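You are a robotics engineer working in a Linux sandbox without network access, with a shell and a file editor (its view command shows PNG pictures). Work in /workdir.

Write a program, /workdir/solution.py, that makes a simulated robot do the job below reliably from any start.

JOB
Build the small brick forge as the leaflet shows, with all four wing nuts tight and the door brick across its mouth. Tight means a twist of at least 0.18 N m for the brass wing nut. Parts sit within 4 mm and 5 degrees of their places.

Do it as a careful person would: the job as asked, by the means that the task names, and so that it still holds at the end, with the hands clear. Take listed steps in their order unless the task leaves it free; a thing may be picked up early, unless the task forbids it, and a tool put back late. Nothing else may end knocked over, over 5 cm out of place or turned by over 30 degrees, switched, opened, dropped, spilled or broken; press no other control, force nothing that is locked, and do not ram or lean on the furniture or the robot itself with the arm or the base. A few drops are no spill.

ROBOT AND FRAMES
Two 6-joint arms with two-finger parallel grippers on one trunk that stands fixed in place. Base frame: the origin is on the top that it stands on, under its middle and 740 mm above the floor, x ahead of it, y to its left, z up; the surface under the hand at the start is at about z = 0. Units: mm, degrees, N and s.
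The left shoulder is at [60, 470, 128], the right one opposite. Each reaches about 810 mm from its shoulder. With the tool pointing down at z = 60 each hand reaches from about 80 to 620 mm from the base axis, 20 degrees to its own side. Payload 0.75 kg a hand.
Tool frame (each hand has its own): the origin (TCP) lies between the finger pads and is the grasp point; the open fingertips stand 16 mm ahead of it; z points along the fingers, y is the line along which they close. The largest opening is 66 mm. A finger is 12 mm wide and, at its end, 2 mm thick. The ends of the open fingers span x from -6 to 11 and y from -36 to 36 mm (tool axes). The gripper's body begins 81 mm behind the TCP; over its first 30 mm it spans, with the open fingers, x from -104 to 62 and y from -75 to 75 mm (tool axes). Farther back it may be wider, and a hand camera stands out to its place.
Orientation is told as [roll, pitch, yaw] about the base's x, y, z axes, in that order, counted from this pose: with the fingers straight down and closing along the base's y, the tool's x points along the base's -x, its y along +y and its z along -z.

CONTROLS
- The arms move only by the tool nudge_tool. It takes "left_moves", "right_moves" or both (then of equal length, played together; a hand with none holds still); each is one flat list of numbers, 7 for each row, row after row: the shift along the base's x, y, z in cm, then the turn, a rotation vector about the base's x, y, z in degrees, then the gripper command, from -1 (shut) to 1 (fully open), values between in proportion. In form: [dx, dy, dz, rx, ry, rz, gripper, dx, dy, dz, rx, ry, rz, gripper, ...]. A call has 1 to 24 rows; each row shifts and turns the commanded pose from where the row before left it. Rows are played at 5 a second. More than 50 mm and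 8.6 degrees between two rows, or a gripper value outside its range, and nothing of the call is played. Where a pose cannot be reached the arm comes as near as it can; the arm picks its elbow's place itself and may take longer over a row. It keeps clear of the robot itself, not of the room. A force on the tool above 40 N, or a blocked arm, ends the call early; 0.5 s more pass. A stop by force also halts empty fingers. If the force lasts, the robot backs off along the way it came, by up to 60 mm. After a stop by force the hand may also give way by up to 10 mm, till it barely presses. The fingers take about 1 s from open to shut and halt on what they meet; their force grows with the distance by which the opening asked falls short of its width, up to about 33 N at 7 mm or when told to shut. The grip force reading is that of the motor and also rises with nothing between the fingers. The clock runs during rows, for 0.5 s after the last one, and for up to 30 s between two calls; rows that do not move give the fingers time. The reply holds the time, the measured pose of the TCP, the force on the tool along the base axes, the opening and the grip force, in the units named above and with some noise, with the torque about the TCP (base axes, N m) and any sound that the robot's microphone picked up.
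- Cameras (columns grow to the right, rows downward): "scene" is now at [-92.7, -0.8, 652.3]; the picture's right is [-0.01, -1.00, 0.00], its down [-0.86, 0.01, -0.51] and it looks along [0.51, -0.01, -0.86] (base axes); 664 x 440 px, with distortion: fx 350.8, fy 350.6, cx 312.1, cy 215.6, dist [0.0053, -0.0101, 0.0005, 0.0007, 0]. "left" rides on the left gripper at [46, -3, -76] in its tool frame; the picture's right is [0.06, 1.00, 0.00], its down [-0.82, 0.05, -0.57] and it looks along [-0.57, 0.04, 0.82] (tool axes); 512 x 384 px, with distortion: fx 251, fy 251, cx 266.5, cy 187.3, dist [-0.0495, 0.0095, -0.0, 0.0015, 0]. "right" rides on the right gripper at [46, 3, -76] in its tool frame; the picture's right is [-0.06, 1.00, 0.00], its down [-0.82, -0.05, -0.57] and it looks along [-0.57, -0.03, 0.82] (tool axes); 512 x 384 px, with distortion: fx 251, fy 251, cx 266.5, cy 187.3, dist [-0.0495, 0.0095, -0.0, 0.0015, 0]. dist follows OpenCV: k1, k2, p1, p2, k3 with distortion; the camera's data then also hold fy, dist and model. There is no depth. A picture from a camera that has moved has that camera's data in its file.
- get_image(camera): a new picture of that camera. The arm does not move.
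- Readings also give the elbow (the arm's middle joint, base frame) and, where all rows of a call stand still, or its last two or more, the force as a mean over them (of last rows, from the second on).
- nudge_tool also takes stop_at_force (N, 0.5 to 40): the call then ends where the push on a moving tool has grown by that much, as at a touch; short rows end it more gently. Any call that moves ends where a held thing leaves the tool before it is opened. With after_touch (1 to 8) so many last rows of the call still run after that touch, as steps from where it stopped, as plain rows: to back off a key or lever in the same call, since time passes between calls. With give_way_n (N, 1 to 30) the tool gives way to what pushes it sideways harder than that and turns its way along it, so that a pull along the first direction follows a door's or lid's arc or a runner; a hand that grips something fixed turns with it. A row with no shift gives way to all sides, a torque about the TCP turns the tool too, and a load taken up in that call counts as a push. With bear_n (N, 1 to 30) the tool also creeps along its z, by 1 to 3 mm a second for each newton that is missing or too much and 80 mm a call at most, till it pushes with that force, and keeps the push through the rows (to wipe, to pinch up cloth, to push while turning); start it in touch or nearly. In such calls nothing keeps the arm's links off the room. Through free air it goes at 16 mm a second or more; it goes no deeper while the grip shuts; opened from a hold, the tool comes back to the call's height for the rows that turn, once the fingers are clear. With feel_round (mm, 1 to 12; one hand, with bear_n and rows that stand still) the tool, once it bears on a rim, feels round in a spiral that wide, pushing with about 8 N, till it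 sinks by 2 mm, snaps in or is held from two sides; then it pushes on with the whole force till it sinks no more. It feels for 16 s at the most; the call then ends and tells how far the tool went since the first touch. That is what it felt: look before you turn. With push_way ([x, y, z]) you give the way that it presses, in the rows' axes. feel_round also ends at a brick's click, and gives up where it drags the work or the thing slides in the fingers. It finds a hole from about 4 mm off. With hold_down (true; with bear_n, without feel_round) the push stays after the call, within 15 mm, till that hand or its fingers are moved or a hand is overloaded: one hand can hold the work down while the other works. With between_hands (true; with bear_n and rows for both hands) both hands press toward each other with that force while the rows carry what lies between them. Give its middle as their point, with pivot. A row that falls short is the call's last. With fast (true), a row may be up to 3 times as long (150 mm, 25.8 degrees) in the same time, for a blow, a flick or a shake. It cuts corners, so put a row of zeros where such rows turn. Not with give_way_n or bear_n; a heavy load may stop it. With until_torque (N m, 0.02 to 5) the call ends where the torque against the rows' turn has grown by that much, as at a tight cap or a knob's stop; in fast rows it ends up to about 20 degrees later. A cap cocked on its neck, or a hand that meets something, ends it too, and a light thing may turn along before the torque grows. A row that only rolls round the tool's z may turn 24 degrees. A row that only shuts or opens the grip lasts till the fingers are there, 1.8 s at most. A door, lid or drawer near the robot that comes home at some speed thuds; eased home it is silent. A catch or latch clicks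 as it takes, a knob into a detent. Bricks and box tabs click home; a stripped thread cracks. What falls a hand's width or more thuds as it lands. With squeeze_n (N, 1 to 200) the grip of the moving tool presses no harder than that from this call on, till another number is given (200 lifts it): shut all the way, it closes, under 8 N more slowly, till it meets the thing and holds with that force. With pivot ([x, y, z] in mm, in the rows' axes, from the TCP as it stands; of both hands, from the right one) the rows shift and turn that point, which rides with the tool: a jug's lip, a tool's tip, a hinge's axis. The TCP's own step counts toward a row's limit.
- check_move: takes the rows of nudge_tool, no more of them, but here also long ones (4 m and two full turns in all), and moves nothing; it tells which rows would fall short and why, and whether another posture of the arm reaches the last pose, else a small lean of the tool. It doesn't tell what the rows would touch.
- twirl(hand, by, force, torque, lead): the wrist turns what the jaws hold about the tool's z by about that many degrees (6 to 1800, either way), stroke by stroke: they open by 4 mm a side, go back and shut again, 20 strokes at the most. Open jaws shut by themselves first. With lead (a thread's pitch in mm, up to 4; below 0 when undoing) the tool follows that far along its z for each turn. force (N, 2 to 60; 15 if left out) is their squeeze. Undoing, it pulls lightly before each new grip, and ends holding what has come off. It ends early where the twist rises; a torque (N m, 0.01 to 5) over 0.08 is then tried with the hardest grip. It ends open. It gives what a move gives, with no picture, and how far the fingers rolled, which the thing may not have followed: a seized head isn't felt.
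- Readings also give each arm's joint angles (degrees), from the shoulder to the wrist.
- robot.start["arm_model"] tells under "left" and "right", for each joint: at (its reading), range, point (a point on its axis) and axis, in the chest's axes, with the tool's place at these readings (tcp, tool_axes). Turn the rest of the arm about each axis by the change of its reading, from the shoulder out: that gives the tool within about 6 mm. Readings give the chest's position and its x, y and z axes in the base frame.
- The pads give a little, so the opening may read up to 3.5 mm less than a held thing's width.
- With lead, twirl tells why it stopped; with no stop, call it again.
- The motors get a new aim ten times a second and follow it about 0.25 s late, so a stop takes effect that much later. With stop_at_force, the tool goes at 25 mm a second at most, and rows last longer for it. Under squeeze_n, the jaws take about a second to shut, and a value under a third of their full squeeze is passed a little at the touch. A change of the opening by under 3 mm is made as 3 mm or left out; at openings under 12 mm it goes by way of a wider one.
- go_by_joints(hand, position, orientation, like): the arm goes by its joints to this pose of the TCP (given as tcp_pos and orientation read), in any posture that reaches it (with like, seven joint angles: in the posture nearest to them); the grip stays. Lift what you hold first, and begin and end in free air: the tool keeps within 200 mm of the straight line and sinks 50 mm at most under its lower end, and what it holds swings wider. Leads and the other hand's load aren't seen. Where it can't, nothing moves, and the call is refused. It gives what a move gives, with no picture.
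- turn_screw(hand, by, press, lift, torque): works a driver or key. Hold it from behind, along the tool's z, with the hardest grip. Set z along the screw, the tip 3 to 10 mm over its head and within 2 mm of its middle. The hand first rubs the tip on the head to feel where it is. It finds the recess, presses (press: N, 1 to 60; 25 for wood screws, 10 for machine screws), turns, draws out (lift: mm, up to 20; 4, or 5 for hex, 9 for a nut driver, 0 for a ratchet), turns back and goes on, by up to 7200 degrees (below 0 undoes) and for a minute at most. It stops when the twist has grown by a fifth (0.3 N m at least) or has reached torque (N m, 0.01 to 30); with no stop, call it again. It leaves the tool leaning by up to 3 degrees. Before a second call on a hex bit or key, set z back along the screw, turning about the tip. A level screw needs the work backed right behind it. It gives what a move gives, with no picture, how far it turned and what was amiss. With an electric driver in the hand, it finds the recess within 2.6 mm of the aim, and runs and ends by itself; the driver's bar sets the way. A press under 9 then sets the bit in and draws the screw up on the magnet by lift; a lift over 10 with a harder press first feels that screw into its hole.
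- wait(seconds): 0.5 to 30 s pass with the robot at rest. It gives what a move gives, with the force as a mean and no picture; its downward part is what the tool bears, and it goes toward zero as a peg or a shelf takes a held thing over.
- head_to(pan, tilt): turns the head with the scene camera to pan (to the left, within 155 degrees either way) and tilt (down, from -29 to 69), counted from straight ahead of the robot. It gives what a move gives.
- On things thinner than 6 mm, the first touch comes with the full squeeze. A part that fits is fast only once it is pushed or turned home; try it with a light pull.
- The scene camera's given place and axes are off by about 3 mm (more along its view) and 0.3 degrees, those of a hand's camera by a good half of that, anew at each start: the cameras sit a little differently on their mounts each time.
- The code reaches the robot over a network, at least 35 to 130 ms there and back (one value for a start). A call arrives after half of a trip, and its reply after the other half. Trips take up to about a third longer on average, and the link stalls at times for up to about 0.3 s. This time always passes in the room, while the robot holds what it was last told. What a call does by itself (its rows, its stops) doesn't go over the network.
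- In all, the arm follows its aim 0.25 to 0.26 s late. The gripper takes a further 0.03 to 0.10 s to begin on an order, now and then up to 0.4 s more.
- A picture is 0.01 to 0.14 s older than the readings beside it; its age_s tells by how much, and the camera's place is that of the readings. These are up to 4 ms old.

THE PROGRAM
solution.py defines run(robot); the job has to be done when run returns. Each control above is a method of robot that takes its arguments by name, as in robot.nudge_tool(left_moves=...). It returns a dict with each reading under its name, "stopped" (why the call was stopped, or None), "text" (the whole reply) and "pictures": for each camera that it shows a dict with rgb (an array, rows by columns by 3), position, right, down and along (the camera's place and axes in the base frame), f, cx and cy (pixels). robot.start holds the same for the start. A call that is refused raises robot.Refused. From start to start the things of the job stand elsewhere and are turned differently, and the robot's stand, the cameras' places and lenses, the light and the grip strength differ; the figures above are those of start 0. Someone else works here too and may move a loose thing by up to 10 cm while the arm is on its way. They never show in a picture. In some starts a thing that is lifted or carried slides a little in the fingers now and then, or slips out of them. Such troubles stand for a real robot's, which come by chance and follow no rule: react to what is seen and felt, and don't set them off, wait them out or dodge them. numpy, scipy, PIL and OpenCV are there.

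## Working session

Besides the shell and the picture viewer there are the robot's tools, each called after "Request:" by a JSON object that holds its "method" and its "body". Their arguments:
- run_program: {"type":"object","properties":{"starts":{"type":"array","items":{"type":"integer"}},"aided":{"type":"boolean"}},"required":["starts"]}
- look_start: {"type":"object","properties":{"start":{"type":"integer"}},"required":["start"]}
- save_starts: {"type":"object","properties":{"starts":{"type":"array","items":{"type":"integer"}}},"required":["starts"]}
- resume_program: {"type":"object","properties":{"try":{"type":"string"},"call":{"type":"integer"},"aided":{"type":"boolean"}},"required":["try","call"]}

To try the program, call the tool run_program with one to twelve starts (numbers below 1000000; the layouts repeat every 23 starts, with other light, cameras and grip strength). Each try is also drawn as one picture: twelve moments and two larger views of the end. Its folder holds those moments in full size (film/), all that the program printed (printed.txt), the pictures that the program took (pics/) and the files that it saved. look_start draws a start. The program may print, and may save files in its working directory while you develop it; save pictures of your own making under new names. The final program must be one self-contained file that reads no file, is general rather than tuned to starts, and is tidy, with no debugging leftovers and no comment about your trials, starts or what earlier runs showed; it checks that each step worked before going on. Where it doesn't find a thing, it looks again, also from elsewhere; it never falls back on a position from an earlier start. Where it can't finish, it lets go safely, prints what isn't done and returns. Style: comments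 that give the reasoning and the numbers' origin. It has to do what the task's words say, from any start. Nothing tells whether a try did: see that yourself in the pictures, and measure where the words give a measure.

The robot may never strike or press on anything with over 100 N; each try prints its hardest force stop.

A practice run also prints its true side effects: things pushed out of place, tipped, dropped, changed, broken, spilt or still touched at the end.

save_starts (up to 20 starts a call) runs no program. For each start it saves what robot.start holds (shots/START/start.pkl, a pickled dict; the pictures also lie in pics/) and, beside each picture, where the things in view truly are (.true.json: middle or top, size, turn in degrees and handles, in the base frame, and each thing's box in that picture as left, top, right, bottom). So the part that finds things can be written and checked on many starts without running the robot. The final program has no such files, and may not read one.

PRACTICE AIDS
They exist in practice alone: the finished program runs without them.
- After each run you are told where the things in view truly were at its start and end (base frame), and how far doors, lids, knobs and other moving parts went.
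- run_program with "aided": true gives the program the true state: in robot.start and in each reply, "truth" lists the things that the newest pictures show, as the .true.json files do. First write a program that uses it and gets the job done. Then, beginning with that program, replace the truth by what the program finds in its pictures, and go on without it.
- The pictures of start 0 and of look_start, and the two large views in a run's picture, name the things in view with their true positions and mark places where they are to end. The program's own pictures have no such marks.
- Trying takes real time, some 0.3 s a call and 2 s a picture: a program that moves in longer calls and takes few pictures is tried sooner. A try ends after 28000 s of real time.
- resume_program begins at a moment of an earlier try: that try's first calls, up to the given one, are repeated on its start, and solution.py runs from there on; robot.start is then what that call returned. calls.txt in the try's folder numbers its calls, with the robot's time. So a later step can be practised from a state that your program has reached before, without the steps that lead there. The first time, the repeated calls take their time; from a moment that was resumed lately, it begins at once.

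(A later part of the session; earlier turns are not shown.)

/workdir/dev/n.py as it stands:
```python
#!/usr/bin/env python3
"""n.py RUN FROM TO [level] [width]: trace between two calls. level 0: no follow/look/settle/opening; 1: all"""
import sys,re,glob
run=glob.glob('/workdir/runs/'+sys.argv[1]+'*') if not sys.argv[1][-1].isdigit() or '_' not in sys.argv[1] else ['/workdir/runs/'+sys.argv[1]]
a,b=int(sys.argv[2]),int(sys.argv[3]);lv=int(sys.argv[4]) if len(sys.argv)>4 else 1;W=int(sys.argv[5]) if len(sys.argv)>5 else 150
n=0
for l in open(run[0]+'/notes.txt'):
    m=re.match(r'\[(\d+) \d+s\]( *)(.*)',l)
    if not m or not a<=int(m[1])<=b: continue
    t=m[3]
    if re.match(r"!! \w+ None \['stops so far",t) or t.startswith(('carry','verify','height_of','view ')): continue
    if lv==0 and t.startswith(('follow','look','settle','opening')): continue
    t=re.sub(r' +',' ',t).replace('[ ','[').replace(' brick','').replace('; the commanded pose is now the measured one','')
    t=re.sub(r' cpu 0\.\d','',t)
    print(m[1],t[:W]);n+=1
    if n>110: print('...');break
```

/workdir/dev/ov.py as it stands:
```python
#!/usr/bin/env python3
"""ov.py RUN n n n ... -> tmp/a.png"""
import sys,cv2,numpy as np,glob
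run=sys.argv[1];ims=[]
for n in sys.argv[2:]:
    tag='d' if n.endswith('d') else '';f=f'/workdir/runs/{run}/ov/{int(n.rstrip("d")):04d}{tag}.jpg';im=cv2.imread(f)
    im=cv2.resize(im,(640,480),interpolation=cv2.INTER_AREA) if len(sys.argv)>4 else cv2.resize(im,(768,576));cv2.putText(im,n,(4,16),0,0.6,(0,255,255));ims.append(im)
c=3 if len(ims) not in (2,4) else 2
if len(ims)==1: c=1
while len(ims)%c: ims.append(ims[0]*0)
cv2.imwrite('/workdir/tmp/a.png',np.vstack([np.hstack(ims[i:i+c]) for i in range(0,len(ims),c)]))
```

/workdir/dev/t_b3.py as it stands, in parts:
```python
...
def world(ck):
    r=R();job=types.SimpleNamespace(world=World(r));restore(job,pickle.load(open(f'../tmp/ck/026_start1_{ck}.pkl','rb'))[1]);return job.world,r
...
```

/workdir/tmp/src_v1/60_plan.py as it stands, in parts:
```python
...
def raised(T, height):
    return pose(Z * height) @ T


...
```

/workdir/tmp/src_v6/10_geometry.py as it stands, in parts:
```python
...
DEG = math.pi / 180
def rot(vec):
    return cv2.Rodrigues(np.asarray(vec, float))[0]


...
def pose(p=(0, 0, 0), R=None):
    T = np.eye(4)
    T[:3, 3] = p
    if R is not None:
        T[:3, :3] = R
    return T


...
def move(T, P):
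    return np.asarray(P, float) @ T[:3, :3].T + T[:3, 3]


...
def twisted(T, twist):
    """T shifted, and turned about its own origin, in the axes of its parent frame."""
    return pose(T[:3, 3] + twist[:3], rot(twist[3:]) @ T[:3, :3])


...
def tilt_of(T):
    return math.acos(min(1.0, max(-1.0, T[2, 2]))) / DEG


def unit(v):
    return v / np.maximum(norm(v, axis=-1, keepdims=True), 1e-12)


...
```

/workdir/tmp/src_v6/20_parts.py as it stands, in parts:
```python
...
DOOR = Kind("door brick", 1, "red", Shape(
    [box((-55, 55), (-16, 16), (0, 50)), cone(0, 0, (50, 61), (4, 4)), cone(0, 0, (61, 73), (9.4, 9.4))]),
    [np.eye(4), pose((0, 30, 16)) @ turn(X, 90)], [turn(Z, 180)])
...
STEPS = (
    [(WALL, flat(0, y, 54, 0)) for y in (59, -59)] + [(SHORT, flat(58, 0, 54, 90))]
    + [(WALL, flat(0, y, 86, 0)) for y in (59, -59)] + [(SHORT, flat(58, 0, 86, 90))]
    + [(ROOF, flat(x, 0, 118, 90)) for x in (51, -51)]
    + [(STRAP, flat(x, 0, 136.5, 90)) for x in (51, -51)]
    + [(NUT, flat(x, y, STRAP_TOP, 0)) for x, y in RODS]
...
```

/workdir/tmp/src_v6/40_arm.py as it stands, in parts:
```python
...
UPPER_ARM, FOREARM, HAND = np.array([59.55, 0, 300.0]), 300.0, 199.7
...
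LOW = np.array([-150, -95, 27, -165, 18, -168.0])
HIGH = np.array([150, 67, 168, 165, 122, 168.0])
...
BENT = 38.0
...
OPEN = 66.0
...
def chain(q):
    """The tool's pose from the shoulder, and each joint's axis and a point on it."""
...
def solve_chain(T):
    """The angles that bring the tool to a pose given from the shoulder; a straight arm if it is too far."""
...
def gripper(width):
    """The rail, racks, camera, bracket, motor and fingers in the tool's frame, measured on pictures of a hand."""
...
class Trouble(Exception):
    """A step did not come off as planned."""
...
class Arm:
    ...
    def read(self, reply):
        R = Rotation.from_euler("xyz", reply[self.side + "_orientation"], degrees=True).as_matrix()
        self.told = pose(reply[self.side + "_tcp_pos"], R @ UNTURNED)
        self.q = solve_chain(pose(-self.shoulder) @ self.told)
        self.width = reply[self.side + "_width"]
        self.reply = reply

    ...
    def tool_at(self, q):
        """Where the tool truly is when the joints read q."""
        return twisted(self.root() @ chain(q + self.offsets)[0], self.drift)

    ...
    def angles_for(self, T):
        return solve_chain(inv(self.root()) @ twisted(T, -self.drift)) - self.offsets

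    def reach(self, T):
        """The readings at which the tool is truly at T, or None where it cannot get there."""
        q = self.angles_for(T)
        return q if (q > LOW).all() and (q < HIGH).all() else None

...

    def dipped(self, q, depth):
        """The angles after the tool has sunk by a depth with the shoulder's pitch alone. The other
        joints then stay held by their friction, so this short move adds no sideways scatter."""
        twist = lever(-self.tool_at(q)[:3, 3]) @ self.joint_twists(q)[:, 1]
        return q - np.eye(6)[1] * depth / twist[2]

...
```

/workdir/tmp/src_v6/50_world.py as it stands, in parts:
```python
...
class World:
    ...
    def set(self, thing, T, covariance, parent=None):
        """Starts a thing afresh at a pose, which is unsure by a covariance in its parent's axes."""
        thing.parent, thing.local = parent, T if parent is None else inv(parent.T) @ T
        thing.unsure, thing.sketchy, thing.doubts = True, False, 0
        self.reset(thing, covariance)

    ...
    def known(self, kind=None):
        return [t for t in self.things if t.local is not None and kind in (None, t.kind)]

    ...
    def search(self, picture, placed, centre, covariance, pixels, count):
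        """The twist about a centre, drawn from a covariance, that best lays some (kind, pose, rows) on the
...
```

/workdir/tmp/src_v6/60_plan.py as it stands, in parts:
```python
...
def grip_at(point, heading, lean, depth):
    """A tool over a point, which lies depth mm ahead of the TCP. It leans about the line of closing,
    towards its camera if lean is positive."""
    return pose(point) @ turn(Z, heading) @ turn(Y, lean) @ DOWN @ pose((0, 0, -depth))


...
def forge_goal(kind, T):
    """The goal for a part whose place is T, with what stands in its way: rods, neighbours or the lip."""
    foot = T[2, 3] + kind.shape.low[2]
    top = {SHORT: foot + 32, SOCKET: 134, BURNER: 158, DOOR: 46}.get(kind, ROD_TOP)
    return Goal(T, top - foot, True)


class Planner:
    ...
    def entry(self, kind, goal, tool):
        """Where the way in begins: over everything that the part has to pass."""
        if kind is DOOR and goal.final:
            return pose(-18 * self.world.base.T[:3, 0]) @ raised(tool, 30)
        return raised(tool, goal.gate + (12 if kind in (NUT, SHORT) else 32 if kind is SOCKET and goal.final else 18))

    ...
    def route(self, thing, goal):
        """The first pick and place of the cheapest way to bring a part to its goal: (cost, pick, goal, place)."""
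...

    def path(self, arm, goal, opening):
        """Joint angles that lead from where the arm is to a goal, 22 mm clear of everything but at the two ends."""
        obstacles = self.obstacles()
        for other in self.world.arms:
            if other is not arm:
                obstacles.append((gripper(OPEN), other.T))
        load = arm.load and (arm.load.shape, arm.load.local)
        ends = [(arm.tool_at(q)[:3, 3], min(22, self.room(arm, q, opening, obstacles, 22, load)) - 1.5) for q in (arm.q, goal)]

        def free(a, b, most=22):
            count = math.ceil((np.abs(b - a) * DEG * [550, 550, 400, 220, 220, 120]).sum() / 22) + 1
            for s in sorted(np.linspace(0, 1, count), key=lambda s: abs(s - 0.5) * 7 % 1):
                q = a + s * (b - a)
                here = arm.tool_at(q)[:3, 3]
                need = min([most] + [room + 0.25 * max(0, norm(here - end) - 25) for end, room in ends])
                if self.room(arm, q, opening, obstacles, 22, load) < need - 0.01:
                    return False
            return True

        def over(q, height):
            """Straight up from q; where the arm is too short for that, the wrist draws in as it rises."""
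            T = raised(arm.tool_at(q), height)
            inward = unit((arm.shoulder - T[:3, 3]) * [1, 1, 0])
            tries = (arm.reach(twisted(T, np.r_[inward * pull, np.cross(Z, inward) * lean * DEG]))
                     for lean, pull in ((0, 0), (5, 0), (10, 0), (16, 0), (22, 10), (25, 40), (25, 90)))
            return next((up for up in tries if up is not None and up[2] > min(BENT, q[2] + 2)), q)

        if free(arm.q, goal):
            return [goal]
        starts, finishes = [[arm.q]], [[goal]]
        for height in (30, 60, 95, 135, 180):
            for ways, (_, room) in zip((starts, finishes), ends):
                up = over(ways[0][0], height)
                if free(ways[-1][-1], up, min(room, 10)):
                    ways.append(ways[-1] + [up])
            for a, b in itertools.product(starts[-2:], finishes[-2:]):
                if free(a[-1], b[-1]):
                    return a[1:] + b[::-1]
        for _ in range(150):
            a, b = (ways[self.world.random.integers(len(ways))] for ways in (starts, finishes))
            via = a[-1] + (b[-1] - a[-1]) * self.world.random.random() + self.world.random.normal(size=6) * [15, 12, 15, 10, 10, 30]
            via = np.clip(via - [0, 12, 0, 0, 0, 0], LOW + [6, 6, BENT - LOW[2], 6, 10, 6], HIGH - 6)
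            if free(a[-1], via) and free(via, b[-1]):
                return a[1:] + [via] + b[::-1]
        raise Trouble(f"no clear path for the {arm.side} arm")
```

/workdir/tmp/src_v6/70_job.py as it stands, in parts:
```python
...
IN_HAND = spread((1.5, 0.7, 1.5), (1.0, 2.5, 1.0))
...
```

```bash
cd /workdir; cp -r src tmp/src_v6b; python3 - <<'E'
import sys
sys.path.insert(0,'dev'); from ed import sub
sub('40_arm.py','''    def dipped(self, q, depth):''','''    def levelled(self, q, up):
        """The angles that leave the wrist where q has it and turn a direction of the tool upward, as far as they can."""
        T = chain(q)[0]
        wrist, up = move(T, -HAND * Z), T[:3, :3] @ unit(up)
        T = pose(wrist, rot(unit(np.cross(up, Z)) * math.acos(min(1, up[2])))) @ pose(-wrist) @ T
        return np.r_[q[:3], np.clip(solve_chain(T), LOW, HIGH)[3:]]

    def dipped(self, q, depth):''')
old=open('src/60_plan.py').read()
old=old[old.index('    def path(self, arm, goal, opening):'):]
sub('60_plan.py',old,'''    def path(self, arm, goal, opening):
        """Joint angles that lead from where the arm is to a goal. The door hangs by a ball and
        swings round in the fingers when it is tipped by some 35 degrees, so it is kept level where it can be."""
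        way = arm.load and arm.load.kind is DOOR and self.find_path(arm, goal, opening, True)
        way = way or self.find_path(arm, goal, opening, False)
        if not way:
            raise Trouble(f"no clear path for the {arm.side} arm")
        return way

    def find_path(self, arm, goal, opening, level):
        """A path that stays 22 mm clear of everything but at its two ends, or None."""
        obstacles = self.obstacles()
        for other in self.world.arms:
            if other is not arm:
                obstacles.append((gripper(OPEN), other.T))
        load = arm.load and (arm.load.shape, arm.load.local)
        ends = [(arm.tool_at(q)[:3, 3], min(22, self.room(arm, q, opening, obstacles, 22, load)) - 1.5) for q in (arm.q, goal)]

        def upward(q):
            return chain(q)[0][2, :3]

        def stages(a, b):
            count = math.ceil((np.abs(b - a) * DEG * [550, 550, 400, 220, 220, 120]).sum() / 22) + 1
            if not level:
                return np.linspace(a, b, count)
            return np.array([arm.levelled(q, up) for q, up in zip(np.linspace(a, b, count), np.linspace(upward(a), upward(b), count))])

        def free(a, b, most=22):
            postures = stages(a, b)
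            if np.abs(np.diff(postures, axis=0)).max(initial=0) > 20:  # a joint would have to go the other way round
                return False
            for i in sorted(range(len(postures)), key=lambda i: abs(i / len(postures) - 0.5) * 7 % 1):
                here = arm.tool_at(postures[i])[:3, 3]
                need = min([most] + [room + 0.25 * max(0, norm(here - end) - 25) for end, room in ends])
                if self.room(arm, postures[i], opening, obstacles, 22, load) < need - 0.01:
                    return False
            return True

        def through(way):
            return [q for a, b in zip(way, way[1:]) for q in (stages(a, b)[::-2][::-1] if level else [b])]

        def over(q, height):
            """Straight up from q; where the arm is too short for that, the wrist draws in as it rises."""
            T = raised(arm.tool_at(q), height)
            inward = unit((arm.shoulder - T[:3, 3]) * [1, 1, 0])
            tries = (arm.reach(twisted(T, np.r_[inward * pull, np.cross(Z, inward) * lean * DEG]))
                     for lean, pull in ((0, 0), (5, 0), (10, 0), (16, 0), (22, 10), (25, 40), (25, 90)))
            return next((up for up in tries if up is not None and up[2] > min(BENT, q[2] + 2)), q)

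        if free(arm.q, goal):
            return through([arm.q, goal])
        starts, finishes = [[arm.q]], [[goal]]
        for height in (30, 60, 95, 135, 180):
            for ways, (_, room) in zip((starts, finishes), ends):
                up = over(ways[0][0], height)
                if free(ways[-1][-1], up, min(room, 10)):
                    ways.append(ways[-1] + [up])
            for a, b in itertools.product(starts[-2:], finishes[-2:]):
                if free(a[-1], b[-1]):
                    return through(a + b[::-1])
        for _ in range(150):
            a, b = (ways[self.world.random.integers(len(ways))] for ways in (starts, finishes))
            via = a[-1] + (b[-1] - a[-1]) * self.world.random.random() + self.world.random.normal(size=6) * [15, 12, 15, 10, 10, 30]
            via = np.clip(via - [0, 12, 0, 0, 0, 0], LOW + [6, 6, BENT - LOW[2], 6, 10, 6], HIGH - 6)
            via = arm.levelled(via, upward(goal)) if level else via
            if free(a[-1], via) and free(via, b[-1]):
                return through(a + [via] + b[::-1])
        return None
''')
E
cat > dev/t_level.py <<'E'
from ck import *
import re
for run in sys.argv[1:]:
    name=os.path.basename(run);m=re.search(r'CHECKPOINT step 16 call (\d+)',open(run+'/notes.txt').read())
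    if not m: continue
    job=load(f'{name}_{m[1]}');w=job.world;door=w.known(DOOR)[0]
    way=job.plan.route(door,forge_goal(DOOR,w.base.T@STEPS[16][1]))
    if not way: print(name,'none');continue
    _,pick,end,place=way;arm=pick.arm
    for a in w.arms:
        s=1 if a.side=='left' else -1;a.q=a.reach(grip_at((230,s*540,260),180+25*s,0,0))
    arm.q=arm.angles_for(raised(pick.tool,30));arm.load=door;w.set(door,raised(door.T,30),IN_HAND,arm)
    goal=arm.reach(job.plan.entry(DOOR,end,place.tool));out=[]
    for level in (True,False):
        t0=time.time();p=job.plan.find_path(arm,goal,19,level)
        if not p: out.append(None);continue
        qs=[arm.q,*p];t=[tilt_of(arm.tool_at(a+s*(b-a))@door.local) for a,b in zip(qs,qs[1:]) for s in np.linspace(0,1,8)]
        out.append((len(p),round(max(t)),round(max(np.abs(np.diff(qs,axis=0)).max(1))),round(time.time()-t0,1)))
    print(name,end.final,round(180-tilt_of(pick.tool)),out,flush=True)
E
cd dev; python3 t_level.py ../runs/035* ../runs/032*
```

```text
035_start139 False 0 [(16, 0, 2, 0.1), (1, 0, 34, 0.1)]
035_start140 False 0 [(8, 0, 3, 0.1), (1, 0, 18, 0.0)]
035_start142 True 35 [(73, 22, 5, 1.4), (11, 45, 135, 0.7)]
035_start143 True 20 [(55, 5, 5, 1.3), (12, 29, 50, 0.5)]
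035_start144 True 20 [(63, 22, 3, 1.2), (11, 39, 61, 0.5)]
035_start146 True 20 [(69, 22, 6, 1.3), (11, 30, 156, 0.6)]
035_start149 True 20 [(57, 10, 4, 0.9), (11, 29, 36, 0.5)]
035_start151 True 20 [(67, 19, 7, 1.3), (11, 45, 173, 0.6)]
035_start153 True 20 [(76, 22, 8, 1.4), (11, 56, 209, 0.6)]
035_start157 True 35 [(81, 30, 11, 1.7), (11, 78, 229, 0.5)]
035_start160 False 0 [(28, 4, 10, 0.4), (4, 0, 196, 0.2)]
032_start115 True 20 [(74, 22, 6, 1.1), (11, 45, 227, 0.7)]
032_start117 False 0 [(11, 0, 3, 0.1), (1, 0, 32, 0.0)]
032_start122 True 20 [(56, 12, 4, 0.9), (11, 25, 56, 0.5)]
032_start124 True 20 [(67, 25, 4, 1.0), (11, 43, 34, 0.5)]
032_start125 True 20 [(57, 10, 4, 0.6), (11, 29, 34, 0.4)]
032_start127 True 35 [(70, 25, 4, 0.7), (11, 40, 37, 0.4)]
032_start129 False 20 [(39, 16, 7, 0.4), (11, 22, 69, 0.2)]
032_start132 True 20 [(66, 22, 8, 0.8), (11, 53, 183, 0.3)]
032_start133 True 20 [(59, 1, 4, 0.7), (12, 35, 54, 0.4)]
032_start135 True 20 [(72, 25, 4, 0.8), (11, 42, 54, 0.3)]
032_start136 False 35 [(57, 10, 7, 0.7), (6, 52, 190, 0.4)]
```

```bash
cd /workdir; python3 - <<'E'
import sys
sys.path.insert(0,'dev'); from ed import sub
sub('60_plan.py','stages(a, b)[::-2][::-1]','stages(a, b)[::-4][::-1]')
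sub('60_plan.py','''            return next((up for up in tries if up is not None and up[2] > min(BENT, q[2] + 2)), q)
''','''            up = next((up for up in tries if up is not None and up[2] > min(BENT, q[2] + 2)), q)
            return arm.levelled(up, upward(q) + upward(up)) if level else up
''')
E
cd dev; python3 t_level.py ../runs/035* ../runs/032*
```

```text
035_start139 False 0 [(8, 0, 5, 0.1), (1, 0, 34, 0.1)]
035_start140 False 0 [(4, 0, 5, 0.0), (1, 0, 18, 0.0)]
035_start142 True 35 [(40, 18, 10, 0.9), (11, 45, 135, 0.4)]
035_start143 True 20 [(29, 3, 10, 0.9), (12, 29, 50, 0.6)]
035_start144 True 20 [(35, 20, 7, 0.7), (11, 39, 61, 0.4)]
035_start146 True 20 [(37, 22, 12, 0.8), (11, 30, 156, 0.4)]
035_start149 True 20 [(31, 7, 7, 0.5), (11, 29, 36, 0.4)]
035_start151 True 20 [(37, 19, 14, 0.9), (11, 45, 173, 0.4)]
035_start153 True 20 [(30, 11, 18, 0.6), (11, 50, 172, 0.4)]
035_start157 True 35 [(45, 30, 22, 1.3), (11, 78, 229, 0.3)]
035_start160 False 0 [(15, 4, 20, 0.6), (4, 0, 196, 0.2)]
032_start115 True 20 [(40, 11, 12, 0.9), (11, 45, 227, 0.6)]
032_start117 False 0 [(6, 0, 6, 0.1), (1, 0, 32, 0.0)]
032_start122 True 20 [(30, 12, 7, 0.6), (11, 25, 56, 0.4)]
032_start124 True 20 [(34, 13, 7, 0.6), (11, 43, 34, 0.3)]
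032_start125 True 20 [(31, 10, 7, 0.5), (11, 29, 34, 0.3)]
032_start127 True 35 [(37, 13, 7, 0.5), (11, 40, 37, 0.3)]
032_start129 False 20 [(22, 11, 16, 0.4), (11, 22, 69, 0.3)]
032_start132 True 20 [(33, 22, 15, 1.1), (11, 53, 183, 0.4)]
032_start133 True 20 [(33, 1, 7, 0.9), (12, 35, 54, 0.5)]
032_start135 True 20 [(36, 13, 7, 1.0), (11, 42, 54, 0.5)]
032_start136 False 35 [(30, 5, 14, 1.0), (6, 52, 190, 0.5)]
```

```bash
cd /workdir; python3 - <<'E'
import sys
sys.path.insert(0,'dev'); from ed import sub
sub('60_plan.py','upward(q) + upward(up))','upward(q))')
E
cd dev; python3 t_level.py ../runs/035* ../runs/032* | cut -d'[' -f2 | cut -d')' -f1 | tr '\n' ' '
```

```text
(8, 0, 5, 0.1 (4, 0, 5, 0.0 (31, 11, 9, 0.7 (29, 2, 11, 0.9 (28, 1, 7, 0.5 (37, 22, 12, 0.8 (31, 7, 7, 0.5 (29, 3, 16, 0.5 (32, 6, 20, 0.6 (35, 13, 20, 0.7 (15, 4, 20, 0.4 (40, 1, 15, 1.3 (6, 0, 6, 0.1 (29, 12, 7, 0.9 (26, 0, 7, 0.8 (31, 10, 7, 1.2 (25, 0, 7, 0.7 (22, 3, 21, 0.5 (24, 6, 19, 0.6 (33, 1, 7, 1.0 (28, 0, 7, 0.8 (29, 3, 14, 1.2 
```

```bash
cd /workdir; python3 dev/n.py 035_start144 866 892 9 200; cat runs/035_start144/pics/*_scene.json | head -0; ls runs/035_start157/pics | tail -3; head -5 runs/035_start157/calls.txt
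```

```text
866 follow 1 42 lag [-1. 0.7 1.9] at [244.7 -110.4 184.8] q3 87 F [0.1, 1.1, -4.3] w 41.6
867 look right corr [-0.1 -0. -0. ] 0.0 base:0.97 roof b:0.87 roof b:0.95 strap:0.66 strap:0.49 wall b:0.88 wall b:0.94 wall b:0.86 wall b:0.43 short :1.00 wing n:0.91(0.5,24.0)
867 height 1.19 wing nut@[243.9 -109.7 140.1]/-13 [([271.0, -51.0, 74.0], -88.0), ([244.0, -111.0, 148.0], -12.0), ([240.0, 7.0, 148.0], -150.0)]
868 CHECKPOINT step 14 call 868
868 step 14
869 look scene base:0.97 door b:0.93 roof b:0.94 burner:0.97 burner:0.89 strap:1.00 roof b:0.70 wall b:0.77 strap:1.00 wall b:0.65 wall b:0.85
869 route [2.235024685495382,Stop(left <[464.3 4.4 52.6] y118 t163> o55 d0),Goal(<[292.8 -48.9 130. ] y-88 t0> True),Stop(left <[292.7 -46.6 154.7] y92 t163> o57 d0)]
869 grasp burner@[465.5 2.4 27.9]/-62 Stop(left <[464.3 4.4 52.6] y118 t163> o55 d0)
870 follow 1 42 lag [2. -2.8 -2. ] at [228. -537.2 272. ] q3 112 F [5.6, -1.6, 3.5] w 41.6
871 follow 1 42 lag [3.3 1.4 1. ] at [461. 3. 101.6] q3 44 F [-13.9, 13.9, -2.6] w 55.4
872 look left corr [0.4 0.5 -0.4] 0.1 base:0.39 short :0.26 burner:1.00(0.8,0.0)
872 TROUBLE no room for this grip on the burner
872 recover
875 look scene base:0.96 roof b:0.93 roof b:0.91 door b:0.86 strap:0.98 strap:1.00 burner:0.96 wall b:0.81 wall b:0.74 burner:0.86 wall b:0.68 short :0.86 short :0.36
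875 route [3.349388404825915,Stop(right <[466.8 -1.7 51.5] y119 t145> o66 d0),Goal(<[292.8 -48.9 130. ] y-88 t0> True),Stop(right <[293. -53.5 153.6] y92 t145> o57 d0)] cpu 3.7
875 grasp burner@[464.8 2.4 27.9]/-62 Stop(right <[466.8 -1.7 51.5] y119 t145> o66 d0)
876 follow 1 42 lag [-2. -1.4 0.8] at [232. 541.4 269.2] q3 111 F [4.6, 2.1, 3.0] w 55.4
877 follow 1 42 lag [0.1 0.7 0.3] at [466.8 -2.4 86.2] q3 31 F [-15.1, -11.0, -1.3] w 65.6
878 look right corr [0.4 -0.4 -0.2] 0.1 base:0.57 wall b:0.62 short :0.35 wall b:0.69 short :0.93 burner:1.00(0.6,0.1)
879 follow 1 14 lag [0.3 1.7 3.2] at [466. -3.2 78.3] q3 32 F [-5.9, -5.1, 1.8] w 65.6
880 settle [0.3 1.7 3.2 0.1 -0.3 -0.4] -> [-1.2 -0.29 0.61 -0.34 -0.24 0.43] 1 calls
881 follow 3 10 contact lag [0.3 1.8 2.6] at [466. -3.3 50.9] q3 36 F [-15.1, -10.4, 0.0] w 65.6
882 settle [0.4 1.8 0.6 0.3 -0.5 0.1] -> [0.07 0.32 -0.31 -0.28 -0.32 -0.02] 1 calls
883 opening (0,) 47.7 32.6
884 follow 3 14 lag [0.5 2.6 6.7] at [465.9 -4.5 75.1] q3 32 F [2.0, 2.3, -6.9] w 47.7
885 look right corr [0. 0. -0.] 0.0 base:0.44 wall b:0.56 short :0.31 wall b:0.83 burner*:0.94
885 place Goal(<[292.8 -48.9 130. ] y-88 t0> True) Stop(right <[293. -53.5 153.6] y92 t145> o57 d0)
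886 !! nudge_tool stopped in row 8 (right hand): the force on the tool passed its limit at 40 N (the readings are from after the stop) ['stops so far: 1, the hardest at 40 N', 'stopped in row 8 (right han
886 TROUBLE the right arm was stopped: stopped in row 8 (right hand): the force on the tool passed its limit at 40 N (the readings are from after the stop)
886 recover
888 route [2.0,Stop(right <[451.5 -8.7 146.5] y115 t144> o0 d0),Goal(<[292.8 -48.9 130. ] y-88 t0> True),Stop(right <[293. -53.7 153.4] y93 t145> o57 d0)]
888 place Goal(<[292.8 -48.9 130. ] y-88 t0> True) Stop(right <[293. -53.7 153.4] y93 t145> o57 d0)
889 follow 4 30 lag [0.5 -3.3 5.6] at [292.5 -50.4 211.8] q3 94 F [1.6, 2.4, 1.5] w 47.7
890 look right corr [0.2 -0.1 -0. ] 0.0 wing n:0.95 wing n:0.98 base:0.98 roof b:1.00 roof b:1.00 strap:0.79 strap:1.00 wing n:0.85 burner*:1.00
890 thread_in right . 31.992485189479538
891 follow 2 10 lag [-1. 1.9 0.2] at [293.6 -55.9 189.2] q3 98 F [0.1, 3.2, -0.1] w 47.7
892 look right corr [-0.1 -0.2 0.2] 0.0 wing n:0.91 wing n:0.93 base:0.91 roof b:0.88 strap:1.00 roof b:1.00 strap:0.81 burner*:1.00
996_left.png
998_left.json
998_left.png
1 4.5 s nudge_tool
2 7.5 s nudge_tool
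3 9.0 s head_to
4 9.1 s get_image
5 10.9 s head_to
```

```bash
cd /workdir; grep -A1 "^\[886" runs/035_start144/notes.txt | cut -c1-700; grep -h "limit at" runs/03*/notes.txt | grep '!!' | sed 's/.*passed its limit at \([0-9]*\) N.*\] \[(/\1 (/' | cut -c1-200; grep -c "limit at" runs/03*/notes.txt | grep -v ':0'; python3 dev/ov.py 035_start144 872 885
```

```text
[886 1609s]         !! nudge_tool stopped in row 8 (right hand): the force on the tool passed its limit at 40 N (the readings are from after the stop); the commanded pose is now the measured one ['stops so far: 1, the hardest at 40 N', 'stopped in row 8 (right hand): the force on the tool passed its limit at 40 N (the readings are from after the stop); the commanded pose is now the measured one'] [([-1.0, 0.8, 0.2], 111.7), ([-11.5, -10.1, -5.9], 43.3)]
[886 1609s]       TROUBLE the right arm was stopped: stopped in row 8 (right hand): the force on the tool passed its limit at 40 N (the readings are from after the stop); the commanded pose is now the measured one
[886 1609s]   recover
[887 1610s]       !! wait None ['stops so far: 1, the hardest at 40 N'] 
[1039 1903s]         !! nudge_tool stopped in row 4 (left hand): the force on the tool passed its limit at 40 N (the readings are from after the stop); the commanded pose is now the measured one ['sto
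[1043 1909s]         !! nudge_tool stopped in row 3 (left hand): the force on the tool passed its limit at 40 N (the readings are from after the stop); the commanded pose is now the measured one ['sto
[1047 1916s]         !! nudge_tool stopped in row 4 (left hand): the force on the tool passed its limit at 40 N (the readings are from after the stop); the commanded pose is now the measured one ['sto
[949 1703s]         !! nudge_tool stopped in row 6 (left hand): the force on the tool passed its limit at 40 N (the readings are from after the stop); the commanded pose is now the measured one ['stop
[952 1712s]         !! nudge_tool stopped in row 4 (left hand): the force on the tool passed its limit at 40 N (the readings are from after the stop); the commanded pose is now the measured one ['stop
[955 1720s]         !! nudge_tool stopped in row 5 (left hand): the force on the tool passed its limit at 40 N (the readings are from after the stop); the commanded pose is now the measured one ['stop
53 ([0.2, 1.8, 1.1], 112.3), ([-3.5, -5.3, -1.5], 46.7)]
40 ([-1.0, 0.8, 0.2], 111.7), ([-11.5, -10.1, -5.9], 43.3)]
runs/032_start127/notes.txt:6
runs/032_start136/notes.txt:6
runs/035_start141/notes.txt:2
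runs/035_start144/notes.txt:2
```

View /workdir/tmp/a.png

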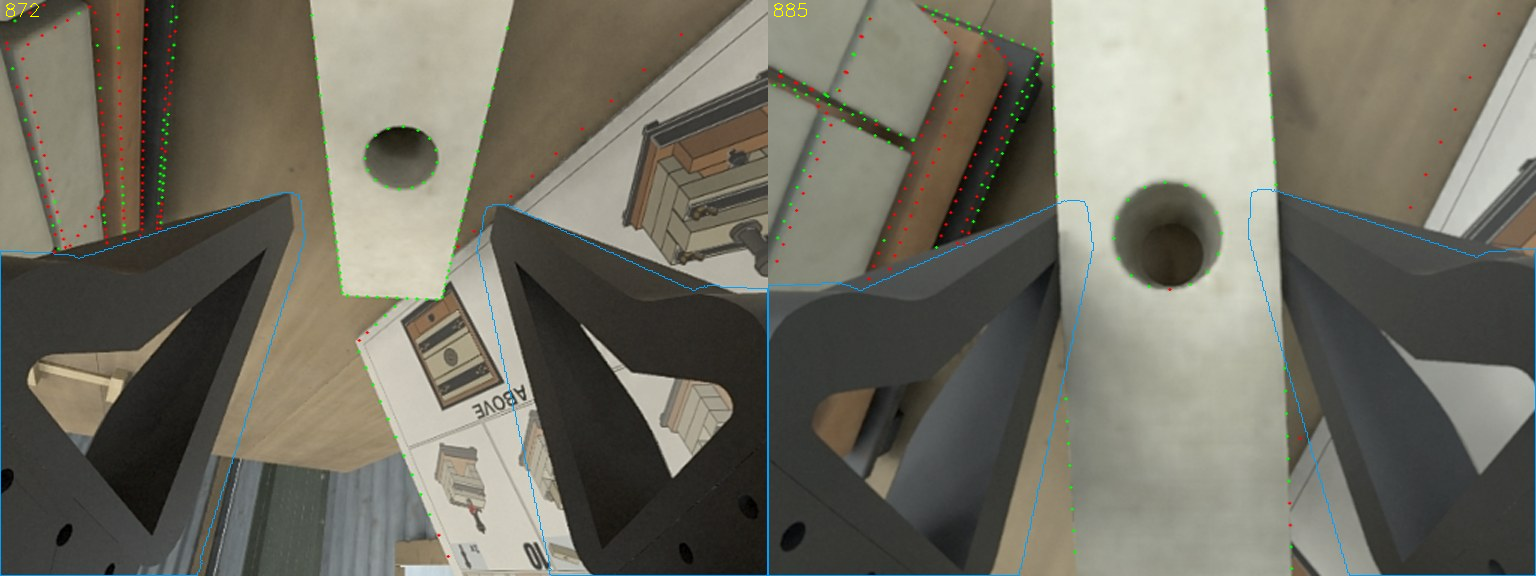

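```bash
cd /workdir; python3 dev/n.py 035_start142 50 62 9 330; echo; python3 dev/n.py 035_start160 224 234 9 330; echo;  python3 dev/n.py 035_start149 200 214 9 230
```

```text
50 look right corr [-0.2 -0.2 -0.1] 0.0 base:0.89 wall b:0.88 roof b:1.00 wall b:1.00(0.5,0.8)
51 CHECKPOINT step 1 call 51
51 step 1
52 look scene base:0.98 roof b:0.94 wall b:0.95 roof b:0.93 wall b:0.76 door b:0.97 wall b:1.00 short :0.94 wall b:0.88 burner:0.96 strap:0.89
52 route [4.05741686395364,Stop(right <[102.1 -30. 24. ] y-80 t180> o56 d0),Goal(<[323. -183. 54.] y1 t0> True),Stop(right <[309. -183.3 62. ] y-179 t180> o45 d13)]
52 grasp wall@[99.7 -16.2 16. ]/100 Stop(right <[102.1 -30. 24. ] y-80 t180> o56 d0)
53 follow 6 42 lag [0.4 0.3 -0.2] at [101.8 -30.2 74.2] q3 91 F [-1.1, 1.7, 3.9] w 56.6
54 look right corr [-0.4 -0.3 -0.5] 0.0 wall b:0.99 base:0.98 short :0.81 wall b:1.00
55 follow 2 14 lag [0.7 0.1 -0.6] at [101.3 -30. 54.6] q3 93 F [-0.2, 2.2, 3.8] w 56.6
55 settle [0.7 0.1 -0.6 -0.1 0.1 -0.1] -> [0.74 0.15 -0.62 -0.15 0.12 -0.06] 0 calls
56 !! nudge_tool None ["right hand out of reach, approached as far as the arm can: row 4 (row 4: the arm would meet the robot's body; short by 8.0 mm and 0.0 degrees)"] 
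56 TROUBLE the right arm was stopped: out of reach
56 recover
59 look scene base:0.98 roof b:0.93 burner:0.95 wall b:0.75 door b:0.99 wall b:1.00 wall b:0.87 short :0.92 burner:0.96 short :0.95 roof b:0.82 strap:0.94 strap:0.86
59 route [6.504018641919489,Stop(right <[102.5 -32.2 23.6] y-80 t163> o56 d0),Goal(<[193.3 36.3 16. ] y-165 t0> False),Stop(right <[209. 40.6 23.7] y15 t163> o45 d0)] cpu 4.3
59 grasp wall@[99.7 -16.1 16. ]/100 Stop(right <[102.5 -32.2 23.6] y-80 t163> o56 d0)
60 follow 1 42 lag [-1.7 4. 8.4] at [104.2 -36.1 65.3] q3 107 F [0.1, 9.1, -1.7] w 56.6
61 look right corr [-0. -0.3 0.1] 0.0 wall b:0.97 short :0.89 base:0.97 wall b:1.00
62 follow 2 14 lag [-0.7 -0.5 -0.3] at [103. -31.7 54. ] q3 108 F [0.9, 1.2, 4.0] w 56.6
62 settle [-0.7 -0.5 -0.3 -0.2 0.1 0. ] -> [-0.7 -0.54 -0.34 -0.19 0.08 0.02] 0 calls

224 follow 4 42 lag [-0.2 -4.8 -2.1] at [230.2 -535.2 272.1] q3 111 F [4.0, -1.7, 4.1] w 45.2
225 follow 1 42 lag [-0.5 -0.8 0.3] at [206.1 407.9 74.9] q3 144 F [1.0, -0.8, 4.8] w 56.2
226 look left corr [-0.1 0.1 0.2] 0.0 short :1.00(0.8,0.3)
227 follow 2 14 lag [0.4 -1.7 1. ] at [206.1 408.9 54.2] q3 146 F [0.3, -1.3, 3.9] w 56.2
228 settle [0.4 -1.7 1. -0.1 0.2 0.1] -> [0.38 -0.52 1.59 0.01 0.33 0.07] 1 calls
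229 !! nudge_tool None ["left hand out of reach, approached as far as the arm can: row 4 (row 4: the arm would meet the robot's body; short by 7.0 mm and 0.0 degrees)"] 
229 TROUBLE the left arm was stopped: out of reach
229 recover
232 look scene base:0.99 roof b:0.98 roof b:0.99 wall b:0.84 burner:0.82 strap:0.99 strap:1.00 wall b:0.96 door b:0.95 burner:0.96 short :1.00 wall b:0.97 wall b:0.82
232 route [6.137415195068878,Stop(left <[206.2 404.9 23.6] y83 t135> o56 d0),Goal(<[177.9 87.7 16. ] y11 t0> False),Stop(left <[183.5 88.9 23.7] y-169 t135> o45 d0)] cpu 3.0
232 grasp short@[206.9 410.5 16. ]/-97 Stop(left <[206.2 404.9 23.6] y83 t135> o56 d0)
233 follow 1 42 lag [3.8 -2.9 1.7] at [202.4 407.8 72. ] q3 140 F [-2.8, 4.9, -0.9] w 56.2
234 look left corr [0.1 -0. -0.3] 0.0 short :1.00

200 follow 6 42 lag [-1.7 1. 1.7] at [633.4 339.3 70.8] q3 60 F [2.1, -1.4, 3.3] w 56.4
201 look left corr [0.4 -0.1 0.9] 0.0 wall b:1.00
202 follow 2 14 lag [0.6 0.5 0.5] at [630.6 339.8 52. ] q3 62 F [2.4, -0.7, 3.0] w 56.4
202 settle [0.6 0.5 0.5 0.1 -0.3 -0. ] -> [0.61 0.52 0.53 0.08 -0.29 -0.05] 0 calls
203 follow 3 10 contact lag [1.3 0.2 0.8] at [629.9 340.1 23.7] q3 64 F [1.5, -1.3, 2.7] w 56.4
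203 settle [1.4 0.2 -1.2 0.1 -0. -0.3] -> [1.35 0.23 -1.21 0.06 -0.04 -0.26] 0 calls
204 opening (0,) 35.4 32.2
205 follow 3 14 lag [3.2 -0.9 3. ] at [626.4 341.2 48.4] q3 64 F [1.3, 1.0, -6.4] w 35.4
206 look left corr [-0. 0. 0.] 0.0 wall b*:0.91(3.0,0.6)
206 place Goal(<[377.8 -49.3 85.9] y-179 t0> True) Stop(left <[359.2 -49.5 92.5] y-179 t145> o45 d0)
206 TROUBLE the left arm does not reach that far
206 recover
208 route [9.138597453508744,Stop(left <[626.4 340.9 49.3] y-130 t145> o0 d0),Goal(<[377.8 -49.3 85.9] y-179 t0> True),Stop(left <[357.2 -49.7 90.8] y-179 t145> o45 d0)]
208 place Goal(<[377.8 -49.3 85.9] y-179 t0> True) Stop(left <[357.2 -49.7 90.8] y-179 t145> o45 d0)
210 follow 10 30 lag [1.1 -0. 2.3] at [356.1 -49.7 184.5] q3 35 F [-6.4, 16.9, -5.4] w 35.4
211 look left corr [-0.1 -0.4 -0.4] 0.2 door b:0.94 wall b:0.98 base:0.61 wall b:0.67 wall b*:0.80
211 thread_in left . 78.07088032182087
212 follow 1 10 lag [-0. 0.4 3.9] at [357.2 -49.8 168.8] q3 40 F [7.3, -22.9, 1.5] w 35.4
213 look left corr [-0. 0.1 -0. ] 0.0 door b:0.84 wall b:0.98 wall b:0.69 base:0.86 wall b*:0.83
```

```bash
cd /workdir; python3 dev/n.py 035_start153 700 812 9 200 | grep -v "^[0-9]* follow\|look scene" | cut -c1-260
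```

```text
701 !! nudge_tool stopped in row 4 (right hand): the torque grew by the amount asked ['stopped in row 4 (right hand): the torque grew by the amount asked'] 
701 roll -136 -> -109.9 STOP tips [-51.6 59.3 141. ] [-51.5 59.4 141. ] lean 0.5 q3 64 tw -0.08 w 12.8 12.8
702 roll -110 -> -108.4 tips [-51.5 59.4 141. ] [-51.7 59.4 141. ] lean 0.5 q3 64 tw 0.33 w 12.8 12.8
703 roll -108 -> -105.1 tips [-51.7 59.4 141. ] [-51.8 59.4 141. ] lean 0.5 q3 64 tw 0.39 w 12.8 13.1
704 roll -105 -> -101.3 tips [-51.8 59.4 141. ] [-51.9 59.6 141. ] lean 0.5 q3 64 tw 0.41 w 13.1 13.4
708 look right corr [0.5 -0.1 0.1] 0.1 roof b:0.98 strap:0.90 base:0.95 wing n:0.91(0.4,18.9)
708 height 0.89 wing nut@[290.8 -28.3 139.9]/13 [([315.0, -91.0, 74.0], -92.0), ([390.0, -35.0, 148.0], -71.0), ([288.0, -31.0, 148.0], 14.0)]
709 CHECKPOINT step 13 call 709
709 step 13
710 shove wing nut@[58.4 -344.9 8.3]/87 [right,<[46.2 -332.6 17.2] y-99 t136>,[32.89 -5.93 0. ],<[85. -349.1 8.3] y105 t112>]
712 look right corr [-0.1 -0.4 -0.4] 0.1
712 TROUBLE the wing nut is not where it was
712 recover
715 opening (30,) 30.1 0.0
717 survey
724 inspect wing nut@[65. -340.9 0. ]/0
726 look right corr [-0. -0. -0.] 0.0
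726 found [('wing nut@[58.7 -344.8 8.3]/87', 0.86)]
727 shove wing nut@[58.7 -344.8 8.3]/87 [right,<[86.3 -339. 17.7] y-111 t141>,[-64.26 13.62 0. ],<[0.3 -333.1 8.3] y92 t112>]
729 look right corr [-0. 0. 0.] 0.0
729 TROUBLE the wing nut is not where it was
729 recover
732 opening (30,) 30.1 0.1
734 survey
741 inspect wing nut@[65.1 -340.8 0. ]/0
743 look right corr [-0. 0. 0.] 0.0
743 found [('wing nut@[58.7 -344.8 8.3]/86', 0.85)]
744 shove wing nut@[58.7 -344.8 8.3]/86 [right,<[87.9 -340.5 18.2] y-98 t147>,[-59.79 11.4 0. ],<[4.9 -334.2 8.3] y84 t112>]
746 look right corr [-0. 0. 0.] 0.0
746 TROUBLE the wing nut is not where it was
746 recover
749 opening (30,) 30.1 0.0
751 survey
758 inspect wing nut@[64.9 -340.8 0. ]/0
760 look right corr [0. -0. 0.] 0.0
760 found [('wing nut@[58.8 -344.9 8.3]/87', 0.84)]
761 shove wing nut@[58.8 -344.9 8.3]/87 [right,<[46.9 -335.4 17.9] y-78 t143>,[34.34 3.39 0. ],<[86.7 -342.7 8.3] y68 t112>]
763 look right corr [-0. 0. 0.] 0.0
763 TROUBLE the wing nut is not where it was
763 recover
766 opening (30,) 30.1 0.1
768 survey
775 inspect wing nut@[65.1 -341.3 0. ]/0
777 look right corr [-0. 0. 0.] 0.0
777 found [('wing nut@[58.9 -344.8 8.3]/86', 0.85)]
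778 shove wing nut@[58.9 -344.8 8.3]/86 [right,<[42. -340.4 18.3] y-68 t149>,[58.06 14.09 0. ],<[111. -333.5 8.3] y49 t112>]
780 look right corr [0. -0.1 0. ] 0.0 wing n:1.00
782 settle [0. -0.1 -2.3 -0.1 -0.1 -0.1] -> [-0.12 0.07 -0.28 0.17 0.07 0.06] 1 calls
787 inspect wing nut@[111. -333.5 8.3]/49
790 look right corr [-0. 0. 0.] 0.0
790 found [('wing nut@[106.4 -332.4 8.3]/99', 0.91)]
791 route [9.736044203962116,Stop(right <[122.1 -329.9 17.3] y-171 t155> o53 d0),Goal(<[143.3 -307.8 9.3] y-118 t112> False),Stop(right <[129.3 -300.4 18.3] y-28 t155> o42 d0)] cpu 19.3
791 grasp wing nut@[106.4 -332.4 8.3]/99 Stop(right <[122.1 -329.9 17.3] y-171 t155> o53 d0)
793 look right corr [0. 0. -0.1] 0.0 wing n:0.90
794 !! nudge_tool None ["right hand out of reach, approached as far as the arm can: row 4 (row 4: the arm would meet the robot's body; short by 10.0 mm and 0.0 degrees)"] 
794 TROUBLE the right arm was stopped: out of reach
794 recover
797 route [10.264135482396522,Stop(right <[122. -330. 17.3] y9 t155> o53 d0),Goal(<[94.5 -296.3 9.3] y74 t112> False),Stop(right <[109.7 -300.7 18.3] y-16 t155> o42 d0)] cpu 21.1
797 grasp wing nut@[106.4 -332.5 8.3]/99 Stop(right <[122. -330. 17.3] y9 t155> o53 d0)
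800 look right corr [0.1 -0.1 0.1] 0.0 wing n:0.81(0.8,0.0)
801 !! nudge_tool None ["right hand out of reach, approached as far as the arm can: row 2 (row 2: the arm would meet the robot's body; short by 3.0 mm and 0.0 degrees)"] 
...
```

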